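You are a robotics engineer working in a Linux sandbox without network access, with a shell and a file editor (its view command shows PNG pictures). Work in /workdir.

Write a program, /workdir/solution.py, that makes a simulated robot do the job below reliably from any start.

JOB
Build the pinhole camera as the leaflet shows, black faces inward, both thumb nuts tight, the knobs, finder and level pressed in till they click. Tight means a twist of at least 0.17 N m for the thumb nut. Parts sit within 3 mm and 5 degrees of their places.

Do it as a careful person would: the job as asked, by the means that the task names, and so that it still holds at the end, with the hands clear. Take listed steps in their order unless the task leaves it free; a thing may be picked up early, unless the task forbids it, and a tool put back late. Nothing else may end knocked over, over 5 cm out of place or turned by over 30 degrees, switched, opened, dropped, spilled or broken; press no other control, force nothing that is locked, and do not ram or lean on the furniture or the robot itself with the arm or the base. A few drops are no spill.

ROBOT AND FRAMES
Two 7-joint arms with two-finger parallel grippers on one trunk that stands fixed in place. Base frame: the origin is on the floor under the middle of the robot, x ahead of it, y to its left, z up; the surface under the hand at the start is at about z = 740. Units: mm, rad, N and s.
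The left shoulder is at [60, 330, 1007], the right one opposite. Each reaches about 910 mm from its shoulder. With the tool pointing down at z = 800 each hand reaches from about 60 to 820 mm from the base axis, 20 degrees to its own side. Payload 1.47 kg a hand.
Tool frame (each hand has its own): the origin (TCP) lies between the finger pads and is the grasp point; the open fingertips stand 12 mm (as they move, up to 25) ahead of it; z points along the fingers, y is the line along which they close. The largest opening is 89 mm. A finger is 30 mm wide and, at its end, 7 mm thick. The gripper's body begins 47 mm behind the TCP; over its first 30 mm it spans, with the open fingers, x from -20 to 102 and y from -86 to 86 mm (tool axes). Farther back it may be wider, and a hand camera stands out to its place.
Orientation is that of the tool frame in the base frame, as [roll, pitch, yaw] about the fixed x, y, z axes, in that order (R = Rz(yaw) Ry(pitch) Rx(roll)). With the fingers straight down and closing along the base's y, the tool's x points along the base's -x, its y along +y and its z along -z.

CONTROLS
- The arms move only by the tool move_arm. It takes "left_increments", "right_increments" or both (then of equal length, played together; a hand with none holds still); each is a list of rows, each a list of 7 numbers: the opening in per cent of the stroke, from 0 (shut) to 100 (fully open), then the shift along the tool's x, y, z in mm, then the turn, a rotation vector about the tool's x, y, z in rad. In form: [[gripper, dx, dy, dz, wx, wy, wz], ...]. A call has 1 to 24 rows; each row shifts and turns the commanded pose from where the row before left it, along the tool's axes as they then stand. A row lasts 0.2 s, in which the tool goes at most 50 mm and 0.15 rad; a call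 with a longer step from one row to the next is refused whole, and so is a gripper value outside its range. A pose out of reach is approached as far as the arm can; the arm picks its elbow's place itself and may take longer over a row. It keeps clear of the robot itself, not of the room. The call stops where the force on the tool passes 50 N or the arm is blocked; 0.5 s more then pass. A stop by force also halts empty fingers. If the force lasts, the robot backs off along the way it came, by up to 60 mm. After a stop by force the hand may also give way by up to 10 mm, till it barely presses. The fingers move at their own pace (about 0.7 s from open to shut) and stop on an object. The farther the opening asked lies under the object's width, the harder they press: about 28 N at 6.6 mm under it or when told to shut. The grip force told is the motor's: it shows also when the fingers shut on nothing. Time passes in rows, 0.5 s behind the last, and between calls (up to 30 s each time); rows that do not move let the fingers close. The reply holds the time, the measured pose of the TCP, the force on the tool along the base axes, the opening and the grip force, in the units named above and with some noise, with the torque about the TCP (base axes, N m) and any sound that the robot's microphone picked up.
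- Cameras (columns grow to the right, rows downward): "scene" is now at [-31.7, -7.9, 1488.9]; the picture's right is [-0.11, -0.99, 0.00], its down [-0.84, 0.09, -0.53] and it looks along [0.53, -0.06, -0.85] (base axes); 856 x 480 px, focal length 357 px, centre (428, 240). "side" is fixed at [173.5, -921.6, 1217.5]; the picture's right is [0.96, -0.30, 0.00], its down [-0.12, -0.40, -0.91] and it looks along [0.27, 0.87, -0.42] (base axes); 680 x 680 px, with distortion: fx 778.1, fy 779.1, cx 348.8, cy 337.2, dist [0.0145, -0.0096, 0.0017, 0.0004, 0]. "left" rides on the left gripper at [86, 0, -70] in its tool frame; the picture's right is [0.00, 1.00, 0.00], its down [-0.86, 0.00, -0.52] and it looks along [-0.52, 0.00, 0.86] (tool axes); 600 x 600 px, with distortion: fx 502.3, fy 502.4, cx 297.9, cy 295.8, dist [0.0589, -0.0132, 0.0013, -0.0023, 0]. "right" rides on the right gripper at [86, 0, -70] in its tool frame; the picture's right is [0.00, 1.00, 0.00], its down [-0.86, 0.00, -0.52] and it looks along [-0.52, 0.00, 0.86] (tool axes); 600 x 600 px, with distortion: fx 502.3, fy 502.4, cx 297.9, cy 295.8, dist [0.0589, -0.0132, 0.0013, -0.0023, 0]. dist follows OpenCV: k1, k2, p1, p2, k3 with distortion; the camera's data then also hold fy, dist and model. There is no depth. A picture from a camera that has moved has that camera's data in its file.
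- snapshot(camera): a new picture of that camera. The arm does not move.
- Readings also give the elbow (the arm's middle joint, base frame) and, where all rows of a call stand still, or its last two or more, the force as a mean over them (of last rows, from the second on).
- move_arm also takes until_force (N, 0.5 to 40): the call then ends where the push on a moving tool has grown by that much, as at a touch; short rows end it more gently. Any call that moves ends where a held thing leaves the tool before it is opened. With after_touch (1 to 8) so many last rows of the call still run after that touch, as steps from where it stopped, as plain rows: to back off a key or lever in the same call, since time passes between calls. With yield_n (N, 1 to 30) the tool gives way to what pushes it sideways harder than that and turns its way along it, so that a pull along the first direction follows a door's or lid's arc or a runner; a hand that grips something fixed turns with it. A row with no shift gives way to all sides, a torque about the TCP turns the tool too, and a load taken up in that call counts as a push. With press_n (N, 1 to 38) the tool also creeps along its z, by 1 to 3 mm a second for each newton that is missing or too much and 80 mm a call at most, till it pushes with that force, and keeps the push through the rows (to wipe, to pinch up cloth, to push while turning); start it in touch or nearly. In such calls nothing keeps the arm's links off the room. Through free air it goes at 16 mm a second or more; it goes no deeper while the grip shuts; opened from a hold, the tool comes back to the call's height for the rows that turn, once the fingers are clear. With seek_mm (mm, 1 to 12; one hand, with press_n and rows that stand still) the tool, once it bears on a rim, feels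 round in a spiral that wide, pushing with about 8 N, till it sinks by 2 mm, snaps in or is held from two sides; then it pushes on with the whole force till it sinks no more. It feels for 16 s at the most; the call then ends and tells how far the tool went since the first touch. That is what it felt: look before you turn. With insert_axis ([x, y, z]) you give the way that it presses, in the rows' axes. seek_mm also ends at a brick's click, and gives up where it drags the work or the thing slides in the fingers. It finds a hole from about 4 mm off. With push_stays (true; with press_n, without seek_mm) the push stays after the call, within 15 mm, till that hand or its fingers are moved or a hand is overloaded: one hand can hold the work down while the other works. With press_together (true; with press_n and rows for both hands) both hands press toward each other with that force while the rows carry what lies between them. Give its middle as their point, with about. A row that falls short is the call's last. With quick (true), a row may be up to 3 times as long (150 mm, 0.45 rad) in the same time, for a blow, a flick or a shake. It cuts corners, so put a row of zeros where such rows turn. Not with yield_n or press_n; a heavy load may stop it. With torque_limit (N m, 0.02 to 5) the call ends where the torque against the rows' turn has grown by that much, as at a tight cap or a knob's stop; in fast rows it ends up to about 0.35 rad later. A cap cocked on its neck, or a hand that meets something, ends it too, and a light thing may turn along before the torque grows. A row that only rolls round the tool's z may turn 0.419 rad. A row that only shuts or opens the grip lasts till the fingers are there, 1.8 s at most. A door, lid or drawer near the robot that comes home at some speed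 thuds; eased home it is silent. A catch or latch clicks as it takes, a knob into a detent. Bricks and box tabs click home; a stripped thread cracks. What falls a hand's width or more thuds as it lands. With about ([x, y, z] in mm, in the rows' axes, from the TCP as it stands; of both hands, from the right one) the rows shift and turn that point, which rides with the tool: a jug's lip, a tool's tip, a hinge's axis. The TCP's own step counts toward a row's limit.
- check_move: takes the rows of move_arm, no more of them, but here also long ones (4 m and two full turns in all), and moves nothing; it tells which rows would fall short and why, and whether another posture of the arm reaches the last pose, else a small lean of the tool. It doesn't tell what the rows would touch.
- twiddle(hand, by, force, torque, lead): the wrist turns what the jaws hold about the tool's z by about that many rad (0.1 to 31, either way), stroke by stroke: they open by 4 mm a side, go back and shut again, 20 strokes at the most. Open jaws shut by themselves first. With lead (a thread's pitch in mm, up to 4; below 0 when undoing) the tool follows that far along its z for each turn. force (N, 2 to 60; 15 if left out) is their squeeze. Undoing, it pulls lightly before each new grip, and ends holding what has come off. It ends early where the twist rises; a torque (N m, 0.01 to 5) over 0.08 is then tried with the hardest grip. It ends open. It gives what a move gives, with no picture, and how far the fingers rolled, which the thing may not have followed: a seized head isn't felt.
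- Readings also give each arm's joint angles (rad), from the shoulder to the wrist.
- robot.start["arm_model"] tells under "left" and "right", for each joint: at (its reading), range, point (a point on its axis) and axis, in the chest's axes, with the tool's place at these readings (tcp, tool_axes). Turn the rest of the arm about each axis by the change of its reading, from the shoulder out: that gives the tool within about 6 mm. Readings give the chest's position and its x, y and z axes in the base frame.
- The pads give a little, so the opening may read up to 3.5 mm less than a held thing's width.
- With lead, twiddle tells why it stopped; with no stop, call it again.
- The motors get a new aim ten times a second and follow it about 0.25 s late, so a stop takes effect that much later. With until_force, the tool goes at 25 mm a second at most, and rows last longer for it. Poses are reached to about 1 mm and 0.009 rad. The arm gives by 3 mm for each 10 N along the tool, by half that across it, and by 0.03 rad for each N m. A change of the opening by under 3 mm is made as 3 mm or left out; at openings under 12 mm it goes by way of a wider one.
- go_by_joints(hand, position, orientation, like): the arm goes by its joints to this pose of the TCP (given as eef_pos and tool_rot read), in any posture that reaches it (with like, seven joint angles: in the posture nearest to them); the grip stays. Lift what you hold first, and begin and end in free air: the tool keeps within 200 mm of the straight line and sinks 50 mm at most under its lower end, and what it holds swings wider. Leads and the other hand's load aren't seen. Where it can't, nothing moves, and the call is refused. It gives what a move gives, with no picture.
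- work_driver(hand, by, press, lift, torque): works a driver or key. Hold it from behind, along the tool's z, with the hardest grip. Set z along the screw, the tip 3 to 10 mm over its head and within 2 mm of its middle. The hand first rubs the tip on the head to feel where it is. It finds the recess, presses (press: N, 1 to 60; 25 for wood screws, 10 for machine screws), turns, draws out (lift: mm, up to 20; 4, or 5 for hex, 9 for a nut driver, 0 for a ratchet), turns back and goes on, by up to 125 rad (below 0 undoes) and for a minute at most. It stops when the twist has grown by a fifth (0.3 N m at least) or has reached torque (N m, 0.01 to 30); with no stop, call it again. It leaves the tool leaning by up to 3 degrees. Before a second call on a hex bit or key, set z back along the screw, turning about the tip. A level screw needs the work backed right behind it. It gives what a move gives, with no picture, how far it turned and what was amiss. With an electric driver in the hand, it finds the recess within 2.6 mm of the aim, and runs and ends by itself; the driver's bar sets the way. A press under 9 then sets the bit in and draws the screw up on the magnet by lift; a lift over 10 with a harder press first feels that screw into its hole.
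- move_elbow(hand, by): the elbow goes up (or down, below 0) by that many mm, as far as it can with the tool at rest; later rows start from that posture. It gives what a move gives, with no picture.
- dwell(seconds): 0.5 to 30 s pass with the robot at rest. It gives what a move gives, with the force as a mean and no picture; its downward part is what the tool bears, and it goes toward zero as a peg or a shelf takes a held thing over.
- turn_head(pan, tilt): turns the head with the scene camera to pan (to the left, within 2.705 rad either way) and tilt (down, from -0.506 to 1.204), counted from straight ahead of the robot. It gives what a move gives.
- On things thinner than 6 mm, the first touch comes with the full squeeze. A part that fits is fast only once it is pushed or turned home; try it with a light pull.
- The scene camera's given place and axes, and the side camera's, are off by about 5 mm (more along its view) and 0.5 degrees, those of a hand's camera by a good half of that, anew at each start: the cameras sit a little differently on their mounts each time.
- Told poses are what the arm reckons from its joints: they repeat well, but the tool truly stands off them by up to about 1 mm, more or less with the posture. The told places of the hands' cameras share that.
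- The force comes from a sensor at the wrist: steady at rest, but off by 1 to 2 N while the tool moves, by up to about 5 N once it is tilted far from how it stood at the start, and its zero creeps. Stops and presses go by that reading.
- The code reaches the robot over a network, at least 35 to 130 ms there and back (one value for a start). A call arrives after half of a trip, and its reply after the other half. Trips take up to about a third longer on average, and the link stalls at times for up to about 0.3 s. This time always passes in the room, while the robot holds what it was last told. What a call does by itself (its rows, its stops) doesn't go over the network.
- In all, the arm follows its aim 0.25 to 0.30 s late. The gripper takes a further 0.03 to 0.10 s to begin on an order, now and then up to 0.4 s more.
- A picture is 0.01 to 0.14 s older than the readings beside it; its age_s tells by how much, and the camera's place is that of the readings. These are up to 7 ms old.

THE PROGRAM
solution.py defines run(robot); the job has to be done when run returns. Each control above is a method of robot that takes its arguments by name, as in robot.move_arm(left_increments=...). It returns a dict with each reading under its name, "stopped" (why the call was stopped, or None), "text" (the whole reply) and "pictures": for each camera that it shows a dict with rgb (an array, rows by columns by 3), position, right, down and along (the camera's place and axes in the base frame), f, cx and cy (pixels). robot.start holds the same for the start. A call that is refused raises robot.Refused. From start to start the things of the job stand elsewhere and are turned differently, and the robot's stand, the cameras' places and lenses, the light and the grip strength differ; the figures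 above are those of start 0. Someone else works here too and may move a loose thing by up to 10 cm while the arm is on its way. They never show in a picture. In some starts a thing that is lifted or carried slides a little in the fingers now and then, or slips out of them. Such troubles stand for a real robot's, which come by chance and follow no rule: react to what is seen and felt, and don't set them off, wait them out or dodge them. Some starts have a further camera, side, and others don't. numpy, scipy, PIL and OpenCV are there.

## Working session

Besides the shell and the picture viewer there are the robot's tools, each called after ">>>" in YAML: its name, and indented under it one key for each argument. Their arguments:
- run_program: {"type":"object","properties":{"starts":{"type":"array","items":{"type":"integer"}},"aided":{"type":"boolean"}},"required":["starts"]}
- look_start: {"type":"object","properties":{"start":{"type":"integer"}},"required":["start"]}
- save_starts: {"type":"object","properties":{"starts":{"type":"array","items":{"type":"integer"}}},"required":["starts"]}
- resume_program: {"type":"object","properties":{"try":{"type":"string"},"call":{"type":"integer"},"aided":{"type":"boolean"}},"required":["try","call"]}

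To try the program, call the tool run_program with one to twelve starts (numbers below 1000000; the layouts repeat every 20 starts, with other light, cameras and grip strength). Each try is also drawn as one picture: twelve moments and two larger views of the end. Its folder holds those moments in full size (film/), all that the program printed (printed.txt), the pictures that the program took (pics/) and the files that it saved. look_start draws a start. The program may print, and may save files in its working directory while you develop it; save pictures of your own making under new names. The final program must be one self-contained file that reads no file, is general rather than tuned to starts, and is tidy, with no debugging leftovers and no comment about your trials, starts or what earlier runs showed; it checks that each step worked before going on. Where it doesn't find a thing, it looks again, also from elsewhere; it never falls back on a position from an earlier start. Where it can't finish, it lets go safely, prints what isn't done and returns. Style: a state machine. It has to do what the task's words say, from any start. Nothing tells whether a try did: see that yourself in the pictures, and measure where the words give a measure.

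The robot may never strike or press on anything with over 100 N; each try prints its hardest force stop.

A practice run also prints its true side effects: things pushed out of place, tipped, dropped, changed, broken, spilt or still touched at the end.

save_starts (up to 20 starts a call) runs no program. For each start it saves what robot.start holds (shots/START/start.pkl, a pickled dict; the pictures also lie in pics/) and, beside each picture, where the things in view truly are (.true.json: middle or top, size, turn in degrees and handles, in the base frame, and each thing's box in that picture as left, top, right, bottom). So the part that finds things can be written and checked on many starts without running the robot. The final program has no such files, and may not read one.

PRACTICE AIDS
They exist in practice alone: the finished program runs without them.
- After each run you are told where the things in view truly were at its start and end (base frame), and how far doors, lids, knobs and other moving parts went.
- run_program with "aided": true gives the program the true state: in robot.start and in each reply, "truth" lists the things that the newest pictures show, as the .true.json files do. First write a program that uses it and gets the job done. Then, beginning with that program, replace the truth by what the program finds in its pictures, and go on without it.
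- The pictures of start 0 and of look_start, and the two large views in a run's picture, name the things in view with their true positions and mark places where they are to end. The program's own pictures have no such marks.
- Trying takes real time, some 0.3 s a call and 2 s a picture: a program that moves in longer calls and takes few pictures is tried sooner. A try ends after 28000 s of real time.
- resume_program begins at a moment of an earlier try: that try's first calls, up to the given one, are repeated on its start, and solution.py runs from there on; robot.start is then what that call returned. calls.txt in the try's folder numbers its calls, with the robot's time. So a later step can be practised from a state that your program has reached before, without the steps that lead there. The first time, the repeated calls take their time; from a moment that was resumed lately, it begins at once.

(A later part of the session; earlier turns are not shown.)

View /workdir/v/a.png

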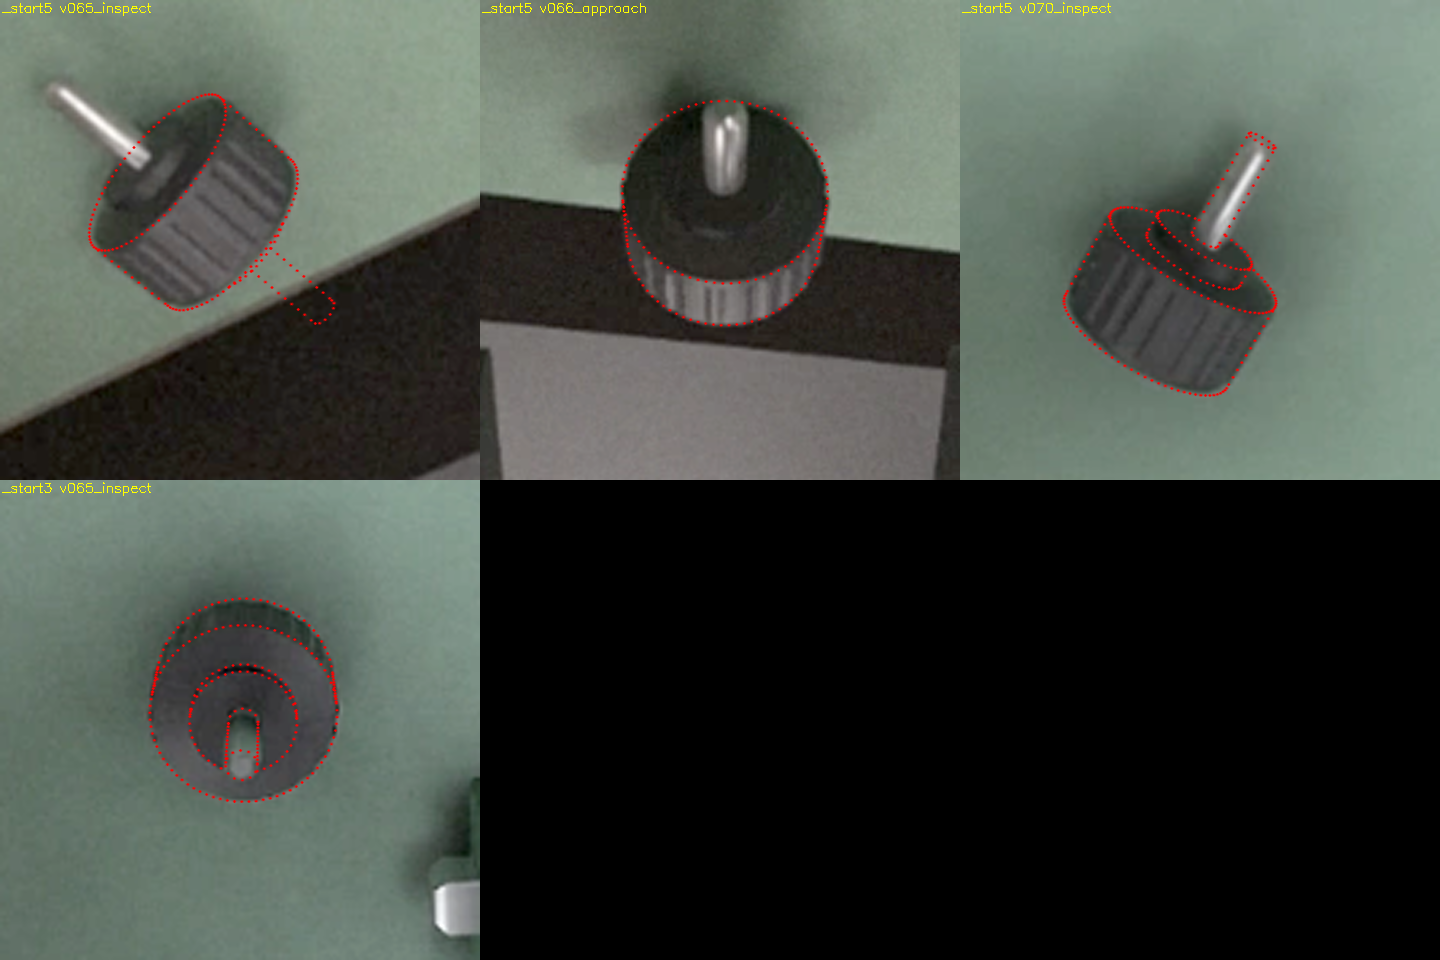

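```bash
cd /workdir/dev; wc -l p*.py dbg.py colours.py; cat p00_head.py p01_geom.py p02_shape.py
```

```text
    21 p00_head.py
    65 p01_geom.py
   207 p02_shape.py
   201 p03_parts.py
   193 p04_view.py
   245 p05_find.py
   227 p06_arm.py
    68 p07_route.py
   171 p08_bench.py
   194 p09_plan.py
   146 p10_cell.py
   354 p11_job.py
    17 pv.py
    63 dbg.py
    43 colours.py
  2215 total
"""Builds the pinhole camera kit with two arms.

Parts are found by fitting their solid models to the edges in the hand cameras' pictures. Each
part is measured again in the fingers, set on its place under force control and checked. A
state machine walks through the leaflet's steps. Units: mm, rad, N; poses are 4 x 4 matrices.
"""
import functools
import itertools
import math

import cv2
import numpy as np
from scipy.spatial.transform import Rotation

cv2.setNumThreads(1)

TABLE = 740.0
HANDS = ("left", "right")
UP = np.array([0.0, 0.0, 1.0])


# ---------------------------------------------------------------- geometry

def rot(vector):
    return cv2.Rodrigues(np.asarray(vector, float))[0]


def rotvec(matrix):
    return Rotation.from_matrix(matrix[:3, :3]).as_rotvec()


def pose(position=(0, 0, 0), rotation=None):
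    T = np.eye(4)
    T[:3, 3] = position
    if rotation is not None:
        T[:3, :3] = rotation
    return T


def shift(x=0.0, y=0.0, z=0.0):
    return pose((x, y, z))


def turn(x=0.0, y=0.0, z=0.0):
    return pose(rotation=rot((x, y, z)))


def inv(T):
    return pose(-T[:3, :3].T @ T[:3, 3], T[:3, :3].T)


def apply(T, points):
    return np.asarray(points, float) @ T[:3, :3].T + T[:3, 3]


def unit(v):
    return v / (np.linalg.norm(v, axis=-1, keepdims=True) + 1e-12)


def norm(v):
    return float(np.linalg.norm(v))


def yaw_of(T):
    return math.atan2(T[1, 0], T[0, 0])


def wrap(angle):
    return (angle + math.pi) % (2 * math.pi) - math.pi


def angle_between(a, b):
    return math.acos(max(-1.0, min(1.0, float(unit(a) @ unit(b)))))


def apart(A, B):
    """Distance and angle between two poses."""
    return norm(A[:3, 3] - B[:3, 3]), norm(rotvec(A[:3, :3].T @ B[:3, :3]))


def cross(a, b):
    return np.stack([a[..., 1] * b[..., 2] - a[..., 2] * b[..., 1],
                     a[..., 2] * b[..., 0] - a[..., 0] * b[..., 2],
                     a[..., 0] * b[..., 1] - a[..., 1] * b[..., 0]], -1)


# ---------------------------------------------------------------- solid models

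PAINT = {name: i for i, name in enumerate((
    "mat", "walnut", "pine", "black", "brass", "white", "red", "blue", "green", "lime", "steel",
    "print", "grey"))}


def box(x, y, z, paint):
    """A box by its ranges; a single number is a width about zero."""
    spans = [(-v / 2, v / 2) if np.isscalar(v) else sorted(v) for v in (x, y, z)]
    return ("box", np.array(spans, float).T, paint)


def cyl(diameter, z, paint, at=(0.0, 0.0)):
    """A cylinder along z."""
    return ("cyl", np.array([at[0], at[1], diameter / 2, z[0], z[1]], float), paint)


def segment(a, b, step):
    a, b = np.asarray(a, float), np.asarray(b, float)
    n = max(3, int(round(norm(b - a) / step)))
    t = (np.arange(n) + 0.5) / n
    return a + t[:, None] * (b - a), np.tile(unit(b - a), (n, 1))


def circle(centre, radius, step, axis=2):
    n = max(10, int(round(2 * math.pi * radius / step)))
    a = np.arange(n) * 2 * math.pi / n
    e = np.eye(3)
    u, v = e[(axis + 1) % 3], e[(axis + 2) % 3]
    c, s = np.cos(a)[:, None], np.sin(a)[:, None]
    return np.asarray(centre, float) + radius * (c * u + s * v), c * v - s * u


class Shape:
    """A union of boxes and cylinders, with sample points on the edges that a camera sees.

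    discs are holes or spots (centre, diameter, axis, paint); lines are further edges.
    """

    def __init__(self, solids, discs=(), lines=(), step=2.5):
        self.solids, self.discs, self.lines, self.step = list(solids), list(discs), list(lines), step
        self.boxes = np.array([s[1] for s in solids if s[0] == "box"]).reshape(-1, 2, 3)
        self.cyls = np.array([s[1] for s in solids if s[0] == "cyl"]).reshape(-1, 5)
        self.paints = np.array([PAINT[s[2]] for kind in ("box", "cyl")
                                for s in solids if s[0] == kind])
        self.bounds = np.array(list(self.boxes) + [
            [[x - r, y - r, z0], [x + r, y + r, z1]] for x, y, r, z0, z1 in self.cyls])
        self.lo, self.hi = self.bounds[:, 0].min(0), self.bounds[:, 1].max(0)
        self.middle, self.radius = (self.lo + self.hi) / 2, norm(self.hi - self.lo) / 2
        edges = [self._real(*e) for e in self._solid_edges()]
        edges += [circle(c, d / 2, step * 0.6, axis) for c, d, axis, _ in discs]
        edges += [segment(a, b, step) for a, b in lines]
        self.points = np.vstack([e[0] for e in edges])
        self.tangents = np.vstack([e[1] for e in edges])
        self._skin = None

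    def _solid_edges(self):
        e = np.eye(3)
        for k, span in enumerate(self.boxes):
            for a, i, j in itertools.product(range(3), (0, 1), (0, 1)):
                b, c = (a + 1) % 3, (a + 2) % 3
                if span[1, a] - span[0, a] > 1.2:
                    corner = span[i, b] * e[b] + span[j, c] * e[c]
                    P, D = segment(corner + span[0, a] * e[a], corner + span[1, a] * e[a],
                                   self.step)
                    yield P, D, (2 * i - 1) * e[b], (2 * j - 1) * e[c], self.paints[k]
        for k, (x, y, r, z0, z1) in enumerate(self.cyls):
            for z, way in ((z0, -UP), (z1, UP)):
                P, D = circle((x, y, z), r, self.step * 0.8)
                yield P, D, way, cross(D, UP), self.paints[len(self.boxes) + k]

    def _real(self, P, D, n1, n2, paint):
        """Drops the samples that are buried or lie on a flat seam between like colours."""
        outer, side1, side2 = (self.paint_at(P + 0.08 * d) for d in (n1 + n2, n1 - n2, n2 - n1))
        seam = (outer < 0) & ((side1 == paint) | (side2 == paint))
        buried = (side1 >= 0) & (side2 >= 0)
        return P[~seam & ~buried], D[~seam & ~buried]

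    @property
    def skin(self):
        """Points spread over the surface, with their normals (scaled by area) and paints."""
        if self._skin is None:
            size = self.hi - self.lo
            step = math.sqrt(2 * (size @ np.roll(size, 1)) / 700)
            parts = [(P, N, np.full(len(P), paint)) for P, N, paint in self._faces(step)]
            P, N, paints = (np.concatenate(column) for column in zip(*parts))
            for centre, diameter, _, paint in self.discs:
                paints[np.linalg.norm(P - centre, axis=1) < diameter / 2] = PAINT[paint]
            keep = self.paint_at(P + 0.05 * unit(N)) < 0
            self._skin = P[keep], N[keep], paints[keep]
        return self._skin

    def _faces(self, step):
        def cells(lo, hi):
            n = max(1, int(round((hi - lo) / step)))
            return lo + (np.arange(n) + 0.5) * (hi - lo) / n, (hi - lo) / n

        for k, span in enumerate(self.boxes):
            for a, side in itertools.product(range(3), (0, 1)):
                b, c = (a + 1) % 3, (a + 2) % 3
                (u, du), (v, dv) = cells(*span[:, b]), cells(*span[:, c])
                P = np.zeros((len(u) * len(v), 3))
                P[:, a], P[:, b], P[:, c] = span[side, a], np.repeat(u, len(v)), np.tile(v, len(u))
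                if min(du, dv) > 0.5:
                    yield P, np.tile(np.eye(3)[a] * (2 * side - 1) * du * dv, (len(P), 1)), self.paints[k]
        for k, (x, y, r, z0, z1) in enumerate(self.cyls, len(self.boxes)):
            ring, along = circle((x, y, 0), r, step)
            heights, dz = cells(z0, z1)
            for z in heights:
                yield ring + z * UP, cross(along, UP) * dz * 2 * math.pi * r / len(ring), self.paints[k]
            radii, dr = cells(0, r)
            for radius, (z, way) in itertools.product(radii, ((z0, -UP), (z1, UP))):
                P = circle((x, y, z), radius, step)[0]
                yield P, np.tile(way * dr * 2 * math.pi * radius / len(P), (len(P), 1)), self.paints[k]

    def placed(self, T):
        """The solids and discs of this shape under a pose made of quarter turns about z."""
        solids = []
        for kind, data, paint in self.solids:
            if kind == "box":
                solids.append((kind, np.sort(apply(T, data), 0), paint))
            else:
                x, y, z = apply(T, (data[0], data[1], 0))
                solids.append((kind, np.array([x, y, data[2], data[3] + z, data[4] + z]), paint))
        discs = [(apply(T, c), d, int(np.abs(T[:3, axis]).argmax()), paint)
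                 for c, d, axis, paint in self.discs]
        return solids, discs, [apply(T, line) for line in self.lines]

    def lowest(self, R):
        """How far the shape reaches under its origin when turned by R."""
        down = -R[2]
        depths = [np.maximum(self.boxes[:, 0] * down, self.boxes[:, 1] * down).sum(1),
                  self.cyls[:, :2] @ down[:2] + self.cyls[:, 2] * norm(down[:2])
                  + np.maximum(self.cyls[:, 3] * down[2], self.cyls[:, 4] * down[2])]
        return float(np.concatenate(depths).max())

    def paint_at(self, P):
        """The paint of the solid that holds each point, or -1."""
        Q = P[:, None]
        inside = [((Q > self.boxes[:, 0]) & (Q < self.boxes[:, 1])).all(2),
                  (((Q[..., :2] - self.cyls[:, :2]) ** 2).sum(2) < self.cyls[:, 2] ** 2)
                  & (Q[..., 2] > self.cyls[:, 3]) & (Q[..., 2] < self.cyls[:, 4])]
        inside = np.hstack(inside)
        return np.where(inside.any(1), self.paints[inside.argmax(1)], -1)

    def edges(self, eye):
        """Edge points and their tangents, with the cylinders' outlines as seen from eye."""
        points, tangents = [self.points], [self.tangents]
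        for x, y, r, z0, z1 in self.cyls:
            dx, dy = eye[0] - x, eye[1] - y
            far = math.hypot(dx, dy)
            if far > 1.5 * r and z1 - z0 > 2:
                for side in (-1, 1):
                    a = math.atan2(dy, dx) + side * math.acos(r / far)
                    px, py = x + r * math.cos(a), y + r * math.sin(a)
                    P, D = segment((px, py, z0), (px, py, z1), self.step)
                    points.append(P)
                    tangents.append(D)
        return np.vstack(points), np.vstack(tangents)

    def cast(self, eye, rays, grow=0.0):
        """Where the rays eye + t * ray first meet the shape: t (inf for none) and paint."""
        rays = np.where(np.abs(rays) < 1e-9, 1e-9, rays).astype(np.float32)
        over = 1 / rays
        hits = []
        if len(self.boxes):
            near, far = -np.inf, np.inf
            for a in range(3):
                t0 = (self.boxes[:, 0, a] - grow - eye[a]).astype(np.float32)[:, None] * over[:, a]
                t1 = (self.boxes[:, 1, a] + grow - eye[a]).astype(np.float32)[:, None] * over[:, a]
                near = np.maximum(near, np.minimum(t0, t1))
                far = np.minimum(far, np.maximum(t0, t1))
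            hits.append(np.where((near < far) & (far > 0), near, np.inf))
        if len(self.cyls):
            x, y, r, z0, z1 = (self.cyls - [eye[0], eye[1], -grow, eye[2] + grow,
                                            eye[2] - grow]).T[..., None].astype(np.float32)
            flat = rays[:, 0] ** 2 + rays[:, 1] ** 2
            mid = (x * rays[:, 0] + y * rays[:, 1]) / flat
            left = r * r - (x * rays[:, 1] - y * rays[:, 0]) ** 2 / flat
            half = np.sqrt(np.maximum(left, 0) / flat)
            t0, t1 = z0 * over[:, 2], z1 * over[:, 2]
            near = np.maximum(mid - half, np.minimum(t0, t1))
            far = np.minimum(mid + half, np.maximum(t0, t1))
            hits.append(np.where((left > 0) & (near < far) & (far > 0), near, np.inf))
        hits = np.vstack(hits)
        first = hits.argmin(0)
        return hits[first, np.arange(len(rays))], self.paints[first]

    def distance(self, P):
        """How far each point is from the shape; below zero inside it."""
        x, y, z = P.T
        lo, hi, c = self.boxes[:, 0, :, None], self.boxes[:, 1, :, None], self.cyls[:, :, None]
        a, b, d = (np.maximum(lo[:, i] - p, p - hi[:, i]) for i, p in enumerate((x, y, z)))
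        radial = np.hypot(x - c[:, 0], y - c[:, 1]) - c[:, 2]
        a, b = np.vstack([a, radial]), np.vstack([b, np.full_like(radial, -1e3)])
        d = np.vstack([d, np.maximum(c[:, 3] - z, z - c[:, 4])])
        outside = np.sqrt(np.maximum(a, 0) ** 2 + np.maximum(b, 0) ** 2 + np.maximum(d, 0) ** 2)
        return (outside + np.minimum(np.maximum(np.maximum(a, b), d), 0)).min(0)


def joined(solids):
    """One shape from several (shape, pose) that are upright and square to each other."""
    columns = zip(*(shape.placed(T) for shape, T in solids))
    return Shape(*(list(itertools.chain(*column)) for column in columns))
```

```bash
cd /workdir/dev; cat p03_parts.py
```

```text
# ---------------------------------------------------------------- the kit
# A part's frame is that of the finished camera: x to the right as seen from the front, y to the
# back, z up from the part's seat.

DECK, WALL, POST = 14.0, 70.0, 101.0
LID = DECK + WALL + 8.0
QUARTER = math.pi / 2
BOTH = (-1, 1)


def hole(x, y, z, diameter, axis=2, paint="black"):
    return (np.array([x, y, z], float), diameter, axis, paint)


def base_shape():
    solids = [box(179.1, 79.0, (0, DECK), "walnut"), box(139.4, 43.2, (DECK, DECK + 0.1), "black"),
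              box(60.2, (-39.8, -39.5), (2, DECK - 2), "white")]
    pins = ((80, 13, 9.5, 3.4), (80, -13, 9.5, 3.4), (53, 0, 10, 3), (31, -15.2, 14, 2.5),
            (31, 2, 14, 2.5), (31, 16, 30, 2.6))
    for k in BOTH:
        solids += [cyl(d, (DECK, DECK + h), "brass", (k * x, y)) for x, y, h, d in pins]
        solids.append(cyl(5.5, (DECK, POST - 0.5), "steel", (k * 80, 0)))
    return Shape(solids)


def block_shape():
    solids = [box((-10, 5), 65.8, (0, WALL), "walnut"), box((5, 10), 43, (0, WALL), "walnut"),
              box((10, 10.1), 42, (2, WALL - 1), "black")]
    solids += [box((5, 10), (k * 28.5, k * 32.9), (0, WALL), "walnut") for k in BOTH]
    holes = [hole(0, 0, WALL, 7), hole(0, 0, 0, 7)] + [hole(0, k * 13, 0, 6) for k in BOTH]
    return Shape(solids, holes, step=2.0)


def panel_shape(front):
    """A side panel, lined with black on its +y face; the front one has rails on both faces."""
    solids = [box(148.6, 5.8, (0, 69.7), "pine"), box(138, (2.9, 3.0), (2, 68.7), "black")]
    if not front:
        return Shape(solids, [hole(0, y, 35, 17, 1, "red") for y in (-2.9, 3.0)], step=2.0)
    for k, (way, paint) in itertools.product(BOTH, ((-1, "brass"), (1, "black"))):
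        solids += [box((k * 15.5, k * 18.9), (way * 2.9, way * 7), (0, 66), paint),
                   box((k * 12, k * 18.9), (way * 7, way * 9), (0, 66), paint)]
    return Shape(solids, [hole(0, y, 35, 17.8, 1, "steel") for y in (-2.9, 3.0)], step=2.0)


def top_shape():
    holes = [hole(k * 80, 0, z, 7) for k in BOTH for z in (0, 8)]
    holes += [hole(k * 53, 0, z, 5.3) for k in BOTH for z in (0, 8)] + [hole(27.5, 0, 8, 5.3)]
    corners = [(4.55 * a, 4.55 * b, 8) for a, b in ((-1, -1), (1, -1), (1, 1), (-1, 1))]
    return Shape([box(180, 55.8, (0, 8), "walnut")], holes,
                 list(zip(corners, corners[1:] + corners[:1])), step=2.0)


def finder_shape():
    solids = [box(27, 18, (0, 4.6), "green"), box(27, 18, (23.2, 25.7), "green"),
              box(7.5, 7.5, (-5, 0), "steel")]
    solids += [box((k * 9.3, k * 13.5), 18, (4.6, 23.2), "green") for k in BOTH]
    return Shape(solids, step=1.2)


def tube(layers, bore):
    """Coaxial cylinders (diameter, top, paint), one on the other, with a bore through them."""
    bottoms = [0] + [top for _, top, _ in layers]
    return Shape([cyl(d, (z, top), paint) for z, (d, top, paint) in zip(bottoms, layers)],
                 [hole(0, 0, 0, bore), hole(0, 0, bottoms[-1], bore)], step=1.5)


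class Jaw:
    """A way to pinch a part: along its x (0) or y (1), over width, on faces that are rectangles
    (u0, u1, z0, z1), with the fingers aimed at one of the points aims (u, z)."""

    def __init__(self, axis, width, faces, aims, cost=0.0):
        self.axis, self.width, self.faces, self.aims, self.cost = axis, width, faces, aims, cost


class Kind:
    """A sort of thing.

    tints: the paints that show where it is. rests: how it can lie, as turns from upright; the
    first few (usual) are the likely ones, and stands are those in which it may be put down.
    spin: its likeness under turns about z (1, 2 or 0 for round). entry: heights over its seat
    where it meets something to go on or into; hosts names such parts. fall: how far over its
    seat it may be let go.
    """

    def __init__(self, name, shape, tints, rests=((0, 0, 0),), spin=1, ends_alike=False,
                 jaws=(), entry=(), fall=0.0, leans=0.02, usual=1, stands=((0, 0, 0),), hosts=()):
        self.name, self.shape, self.spin, self.jaws = name, shape, spin, jaws
        self.tints = [PAINT[t] for t in tints.split()]
        self.rests, self.usual = [rot(r) for r in rests], usual
        self.stands, self.hosts = [rot(r) for r in stands], hosts
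        self.ends_alike, self.entry, self.fall, self.leans = ends_alike, entry, fall, leans

    def likenesses(self):
        """The poses in which it looks as it does at rest."""
        count = self.spin or 24
        spins = [turn(z=2 * math.pi * i / count) for i in range(count)]
        if self.ends_alike:
            spins += [shift(z=self.shape.hi[2]) @ turn(y=math.pi) @ S for S in spins]
        return spins


UPRIGHT, OVER = (0, 0, 0), (math.pi, 0, 0)
BACK, FACE = (-QUARTER, 0, 0), (QUARTER, 0, 0)
LEFT, RIGHT = (0, -QUARTER, 0), (0, QUARTER, 0)


def grid(*ranges):
    return list(itertools.product(*ranges))


def rod_jaw(width, height):
    return Jaw(1, width, [(-1, 1, 0, height)], grid((-7, 0), (height, height - 9, height / 2)))


def slab_jaws(axis, thickness, width, height):
    """Across a slab's faces at its top, or across its narrow sides."""
    aims = [(0, height), (0, height - 10), (0, height / 2), (0, 12)]
    return (Jaw(axis, thickness, [(-width / 2, width / 2, 0, height)], aims[:2]),
            Jaw(1 - axis, width, [(-thickness / 2, thickness / 2, 0, height)], aims, 1.5))


RAILS = Jaw(0, 37.8, [(-9, -3, 0, 66), (3, 9, 0, 66)], grid((-15, -14, 14, 15), (44, 54)), 1.0)
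KINDS = {kind.name: kind for kind in (
    Kind("rack", Shape([box(279.7, 209.7, (0, 22), "pine")], step=4), "pine"),
    Kind("tray", Shape([box(249.9, 209.8, (0, 18), "pine")],
                       [hole(x, -10, 18, d) for x, d in ((-95, 6), (-35, 6), (30, 9.4), (95, 6))],
                       step=4), "pine"),
    Kind("leaflet", Shape([box(423.8, (0, 2), (0, 303), "print")], step=8), "white",
         rests=((-math.radians(30), 0, 0),)),
    Kind("base", base_shape(), "walnut black"),
    Kind("roller", tube([(10.5, 64, "steel")], 4.7), "white", (UPRIGHT, RIGHT), 0, True,
         [rod_jaw(10.5, 64)], (30,), 6),
    Kind("baffle", Shape([box(7.9, 28.8, (0, 68.5), "black")], step=1.5), "black",
         (UPRIGHT, RIGHT, BACK), 2, False, slab_jaws(0, 8, 29, 68.5), (14,), 6),
    Kind("film roll", tube([(24.7, 1.5, "black"), (24.4, 23.5, "red"), (24.4, 41.5, "white"),
                            (24.4, 63.5, "red"), (24.7, 65, "steel")], 6.3),
         "red", (UPRIGHT, RIGHT), 0, True, [rod_jaw(25, 65)], (10,), 3),
    Kind("spool", tube([(25, 1.3, "white"), (12, 63.5, "white"), (25, 64.8, "white")], 6),
         "white", (UPRIGHT, RIGHT), 0, True,
         [Jaw(1, 25, [(-1, 1, 52, 65)], [(0, 65)]), Jaw(1, 12, [(-1, 1, 2, 63)], [(0, 36)], 1.0)],
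         (10,), 3),
    Kind("end block", block_shape(), "walnut", (UPRIGHT, LEFT, RIGHT, BACK, FACE), 1, False,
         (Jaw(1, 66, [(-10, 10, 0, 70)], [(0, 70), (0, 58), (0, 35), (0, 12)]),
          Jaw(0, 20, [(-21, 21, 0, 70)], [(0, 70), (0, 35), (-33, 35), (33, 35)], 1.0)),
         (POST - DECK, 9.5), 2),
    Kind("front panel", panel_shape(True), "pine black", (UPRIGHT, BACK, FACE), 1, False,
         (Jaw(1, 18, [(-19, -12, 0, 66), (12, 19, 0, 66)], [(0, 70)]), RAILS), (WALL,), 2, usual=3,
         hosts=("end block",)),
    Kind("window panel", panel_shape(False), "pine black", (UPRIGHT, BACK, FACE), 1, False,
         [Jaw(1, 6, [(-74, 74, 0, 70)], [(0, 70)])], (WALL,), 2, hosts=("end block",)),
    Kind("pinhole plate", Shape([box(29.9, 2.4, (0, 68.7), "brass")], step=1.5), "brass",
         (UPRIGHT, BACK), 2, False, slab_jaws(1, 2.5, 30, 68.7), (66,), 18, stands=(BACK,),
         hosts=("front panel",)),
    Kind("top plate", top_shape(), "walnut", (UPRIGHT, OVER), 1, False,
         [Jaw(1, 56, [(-90, 90, 0, 8)], [(0, 8), (-60, 4), (60, 4)])], (POST - DECK - WALL,), 1),
    Kind("thumb nut", Shape([cyl(25, (3.3, 14), "brass"), cyl(14, (0, 3.3), "brass")],
                            [hole(0, 0, 14, 7), hole(0, 0, 0, 7)], step=1.2), "brass",
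         (UPRIGHT, (0, 0.85, 0), RIGHT), 0, False, [Jaw(1, 25, [(-1, 1, 3.3, 14)], grid((-4, 0), (8, 11, 14)))],
         (POST - LID,), 0, 0.2),
    Kind("knob", Shape([cyl(24.4, (3, 15.8), "grey"), cyl(13.8, (0, 3), "grey"),
                        cyl(3.8, (-15, 0), "steel")], step=1.2), "grey",
         (RIGHT, OVER, (0, 1.05, 0)), 0, False,
         [Jaw(1, 24.4, [(-1, 1, 3, 15.8)], grid((-4, -2, 0), (4, 7, 10, 13, 16)))], (15,), 4, 0.2, 3,
         stands=(RIGHT,), hosts=("top plate",)),
    Kind("level", Shape([cyl(18.2, (0, 12), "steel"), cyl(4, (-5, 0), "steel")],
                        [hole(0, 0, 12, 15.5, paint="lime")], step=1.2), "lime",
         (UPRIGHT, RIGHT, OVER), 0, False, [Jaw(1, 18.2, [(-1, 1, 0, 12)], grid((-4, -2, 0), (6, 9, 12, 14)))],
         (5,), 1, 0.2, stands=(RIGHT,), hosts=("top plate",)),
    Kind("finder", finder_shape(), "green", (BACK, UPRIGHT, RIGHT, OVER), 2, False,
         (Jaw(0, 27, [(-9, 9, 0, 25.7)], grid((-9, -6, -3, 0), (13, 17, 21, 25.7))),
          Jaw(1, 18, [(-13.5, 13.5, 0, 25.7)], grid((-8, -4, 0), (13, 19, 25.7)))), (5,), 2,
         stands=(BACK,), hosts=("top plate",)),
    Kind("shutter", Shape([box(29.7, 3.1, (0, 83.5), "blue"), box(29.6, 7.4, (83.5, 96), "blue")],
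                          step=1.5), "blue", (UPRIGHT, BACK), 2, False,
         (Jaw(1, 7.5, [(-15, 15, 83.5, 96)], [(0, 96)]),
          Jaw(0, 30, [(-2, 2, 0, 96)], [(0, 96), (0, 86), (0, 48), (0, 20)], 1.5)), (66,), 6,
         stands=(BACK,), hosts=("front panel",)),
)}

# Where the kit's holders keep their parts, in the holder's frame.
SLOTS = {
    "rack": [("baffle", shift(x, -75, 4) @ turn(z=QUARTER)) for x in (-95, -15)]
    + [("spool", shift(95, -75, 22)), ("front panel", shift(-50, 5, 4)),
       ("window panel", shift(-50, 80, 4)), ("pinhole plate", shift(95, 5, 4)),
       ("shutter", shift(95, 80, 4))],
    "tray": [("roller", shift(x, -75, 18)) for x in (35, 95)] + [("top plate", shift(0, 67.3, 28))],
}

# The leaflet's steps in their order: each part with its seat in the base's frame.
STEPS = (
    [("roller", shift(k * 31, 16, DECK)) for k in BOTH]
    + [("baffle", shift(k * 31, -6.6, DECK)) for k in BOTH]
    + [("film roll", shift(-53, 0, DECK)), ("spool", shift(53, 0, DECK)),
       ("end block", shift(-80, 0, DECK)), ("end block", shift(80, 0, DECK) @ turn(z=math.pi)),
       ("front panel", shift(0, -25, DECK)), ("window panel", shift(0, 25, DECK) @ turn(z=math.pi)),
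       ("pinhole plate", shift(0, -20, DECK)), ("top plate", shift(0, 0, DECK + WALL))]
    + [("thumb nut", shift(k * 80, 0, LID)) for k in BOTH]
    + [("knob", shift(k * 53, 0, LID)) for k in BOTH]
    + [("level", shift(27.5, 0, LID)), ("finder", shift(0, 0, LID)), ("shutter", shift(0, -30, DECK))])
```

```bash
cd /workdir/dev; cat p04_view.py
```

```text
# ---------------------------------------------------------------- pictures and edge fitting

LINEAR = ((np.arange(256) / 255) ** 2.2).astype(np.float32)


class View:
    """One picture with its camera's pose; blinds are (shape, pose) that hide things in it."""

    def __init__(self, picture):
        self.rgb = np.asarray(picture["rgb"])
        axes = np.column_stack([picture["right"], picture["down"], picture["along"]])
        self.T, self.tool = pose(picture["position"], Rotation.from_matrix(axes).as_matrix()), None
        self.focal = np.array([picture["f"], picture.get("fy", picture["f"])], float)
        self.centre = np.array([picture["cx"], picture["cy"]], float)
        self.dist = np.asarray(picture.get("dist", np.zeros(5)), float)
        self.size = np.array(self.rgb.shape[1::-1])
        self.blinds = []
        self._tones = None

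    @property
    def eye(self):
        return self.T[:3, 3]

    @property
    def tones(self):
        """The picture in linear light, smoothed a little and scaled to a middle of one."""
        if self._tones is None:
            smooth = cv2.GaussianBlur(LINEAR[self.rgb], (0, 0), 0.7)
            self._tones = smooth / max(0.03, np.median(smooth[::8, ::8, 1]))
        return self._tones

    def bend(self, x, y):
        k1, k2, p1, p2, k3 = self.dist
        r2 = np.minimum(x * x + y * y, 2.0)
        k = 1 + r2 * (k1 + r2 * (k2 + r2 * k3))
        return (x * k + 2 * p1 * x * y + p2 * (r2 + 2 * x * x),
                y * k + p1 * (r2 + 2 * y * y) + 2 * p2 * x * y)

    def project(self, P):
        C = (np.asarray(P, float) - self.eye) @ self.T[:3, :3]
        depth = np.maximum(C[..., 2], 1.0)
        return np.stack(self.bend(C[..., 0] / depth, C[..., 1] / depth), -1) * self.focal + self.centre

    def rays(self, pixels):
        goal = (np.asarray(pixels, float) - self.centre) / self.focal
        q = goal.copy()
        for _ in range(4):
            q += goal - np.stack(self.bend(q[..., 0], q[..., 1]), -1)
        return np.concatenate([q, np.ones_like(q[..., :1])], -1) @ self.T[:3, :3].T

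    def on_level(self, pixels, z):
        rays = self.rays(pixels)
        return self.eye + rays * ((z - self.eye[2]) / np.minimum(rays[..., 2], -1e-3))[..., None]

    def within(self, pixels, margin=4):
        return ((pixels >= margin) & (pixels < self.size - margin)).all(-1)

    def sees(self, P, solids=(), grow=0.0):
        """Which points lie in the picture with nothing of solids or the blinds before them."""
        seen = self.within(self.project(P))
        rays = P - self.eye
        reach = 1 - 0.5 / np.linalg.norm(rays, axis=1)
        for group, margin in ((solids, grow), (self.blinds, 0.0)):
            for shape, T in group:
                eye = (self.eye - T[:3, 3]) @ T[:3, :3]
                seen &= shape.cast(eye, rays @ T[:3, :3], margin - 0.03)[0] > reach
        return seen

    def outline(self, shape, T, others=()):
        """The visible edge samples of a shape at pose T: points and tangents in its frame."""
        P, D = shape.edges(apply(inv(T), self.eye))
        W = apply(T, P)
        seen = self.sees(W, [(shape, T)])
        seen[seen] = self.sees(W[seen], others, 0.4)
        seen &= np.abs((unit(W - self.eye) * (D @ T[:3, :3].T)).sum(1)) < 0.985
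        return P[seen], D[seen]

    def normals(self, W, D):
        """Pixels of world points and the unit normals there of edges that run along D."""
        pixels = self.project(W)
        along = unit(self.project(W + 0.2 * D) - pixels)
        return pixels, np.stack([-along[..., 1], along[..., 0]], -1)

    def steps(self, pixels, normals, reach):
        """Colour steps across each edge: the offsets and strengths of the four clearest."""
        s = np.arange(-reach - 2, reach + 3, dtype=np.float32)
        along = np.stack([normals[:, 1], -normals[:, 0]], -1)
        profile = 0
        for side in (-1.3, 0.0, 1.3):
            at = ((pixels + side * along)[:, None] + s[:, None] * normals[:, None]).astype(np.float32)
            profile = profile + cv2.remap(self.tones, at, None, cv2.INTER_CUBIC,
                                          borderMode=cv2.BORDER_REPLICATE) / 3
        slope = np.linalg.norm(profile[:, 2:] - profile[:, :-2], axis=2) / 2
        before, here, after = slope[:, :-2], slope[:, 1:-1], slope[:, 2:]
        peak = (here >= before) & (here > after)
        offset = s[2:-2] + 0.5 * (before - after) / np.minimum(before - 2 * here + after, -1e-6)
        strength = np.where(peak, 50 * here / (np.abs(profile[:, 2:-2].mean(2)) + 0.06) ** 0.7, 0)
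        best = np.argsort(-strength, 1)[:, :4]
        return np.take_along_axis(offset, best, 1), np.take_along_axis(strength, best, 1)


class Track:
    """A shape's edge samples in one view, with the steps found near them."""

    def __init__(self, view, shape, T, others, reach):
        self.view = view
        self.P, D = view.outline(shape, T, others)
        if len(self.P):
            self.pixels, self.normals = view.normals(apply(T, self.P), D @ T[:3, :3].T)
            self.offsets, self.strengths = view.steps(self.pixels, self.normals, reach)

    def match(self, T, width):
        """World points, misses in pixels, weights, and how a miss grows with a point's shift."""
        view, W = self.view, apply(T, self.P)
        moved = ((view.project(W) - self.pixels) * self.normals).sum(1)
        misses = moved[:, None] - self.offsets
        clear = np.clip((self.strengths - EDGE_NOISE) / (2 * EDGE_NOISE), 0, 1)
        clear = clear * np.sqrt(self.strengths / (self.strengths.max(1, keepdims=True) + 1e-6))
        weights = clear / (1 + (misses / width) ** 2) ** 2
        pick = (np.arange(len(W)), weights.argmax(1))
        C = (W - view.eye) @ view.T[:3, :3]
        g = self.normals * view.focal / C[:, 2:]
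        g = np.column_stack([g, -(g * C[:, :2]).sum(1) / C[:, 2]]) @ view.T[:3, :3].T
        return W, misses[pick], weights[pick], g


EDGE_NOISE = 2.2
COARSE, FINE = (12, 7, 4, 3), (5, 3)


def twist(step, frame, about):
    """The world motion for a step (shift, turn) along the axes of frame about a point."""
    R = rot(frame @ step[3:])
    return pose(about - R @ about + frame @ step[:3], R)


def fit(shape, T, views, freedom, frame=np.eye(3), about=None, others=(), reaches=FINE):
    """Fits a shape's pose to the edges in views.

    freedom holds the spreads allowed for shifts along and turns about the axes of frame.
    Returns the pose, the share of its edges that the pictures bear out, and their number.
    """
    about = apply(T, shape.middle) if about is None else about
    stiffness = 1 / np.maximum(np.asarray(freedom, float), 1e-6) ** 2
    start, total, tracks = T, np.zeros(6), []
    for reach in reaches:
        tracks = [t for t in (Track(v, shape, T, others, reach) for v in views) if len(t.P)]
        if not tracks:
            return start, 0.0, 0
        for width in (0.7 * reach, 0.45 * reach, 0.3 * reach):
            H, b = np.diag(stiffness), stiffness * total
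            for track in tracks:
                W, miss, weight, g = track.match(T, width)
                J = np.hstack([g @ frame, cross(W - about - frame @ total[:3], g) @ frame])
                weight = weight / (0.5 * width) ** 2 / 3
                H, b = H + (J.T * weight) @ J, b + J.T @ (weight * miss)
            total = total - np.linalg.solve(H, b)
            T = twist(total, frame, about) @ start
    weights = np.concatenate([t.match(T, 1.5)[2] for t in tracks])
    return T, float(weights.mean()), len(weights)


def calibrate(shape, T, views, mount, offsets):
    """Fits how a hand's camera sits on its mount to views of a thing that stands on the table.

    offsets are the shifts of the camera that lay the thing roughly on its picture in each view.
    Returns the camera's pose in the tool frame, the thing's pose and the share of edges borne out.
    """
    spreads = [3.5] * 3 + [0.006] * 3 + [10, 10, 0.4, 0.002, 0.002, 0.06] + [0.4] * 3 * len(views)
    stiffness = 1 / np.array(spreads) ** 2
    start, about, total = T, T[:3, 3], np.concatenate([np.zeros(12), *offsets])
    for view, offset in zip(views, offsets):
        view.T = pose(offset) @ view.tool @ mount
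    for reach in (9, 7) + FINE:
        tracks = [(k, Track(view, shape, T, (), reach)) for k, view in enumerate(views)]
        tracks = [(k, track) for k, track in tracks if len(track.P)]
        for width in (0.7 * reach, 0.45 * reach, 0.3 * reach):
            H, b = np.diag(stiffness), stiffness * total
            for k, track in tracks:
                W, miss, weight, g = track.match(T, width)
                R, J = track.view.T[:3, :3], np.zeros((len(W), len(spreads)))
                J[:, :6] = -np.hstack([g @ R, cross(W - track.view.eye, g) @ R])
                J[:, 6:12] = np.hstack([g, cross(W - about, g)])
                J[:, 12 + 3 * k:15 + 3 * k] = -g
                weight = weight / (0.5 * width) ** 2 / 3
                H, b = H + (J.T * weight) @ J, b + J.T @ (weight * miss)
            total = total - np.linalg.solve(H, b)
            error, T = pose(total[:3], rot(total[3:6])), twist(total[6:12], np.eye(3), about) @ start
            for view, offset in zip(views, total[12:].reshape(-1, 3)):
                view.T = pose(offset) @ view.tool @ mount @ error
    return mount @ error, T, float(np.mean([t.match(T, 1.5)[2].mean() for _, t in tracks] or 0.0))
```

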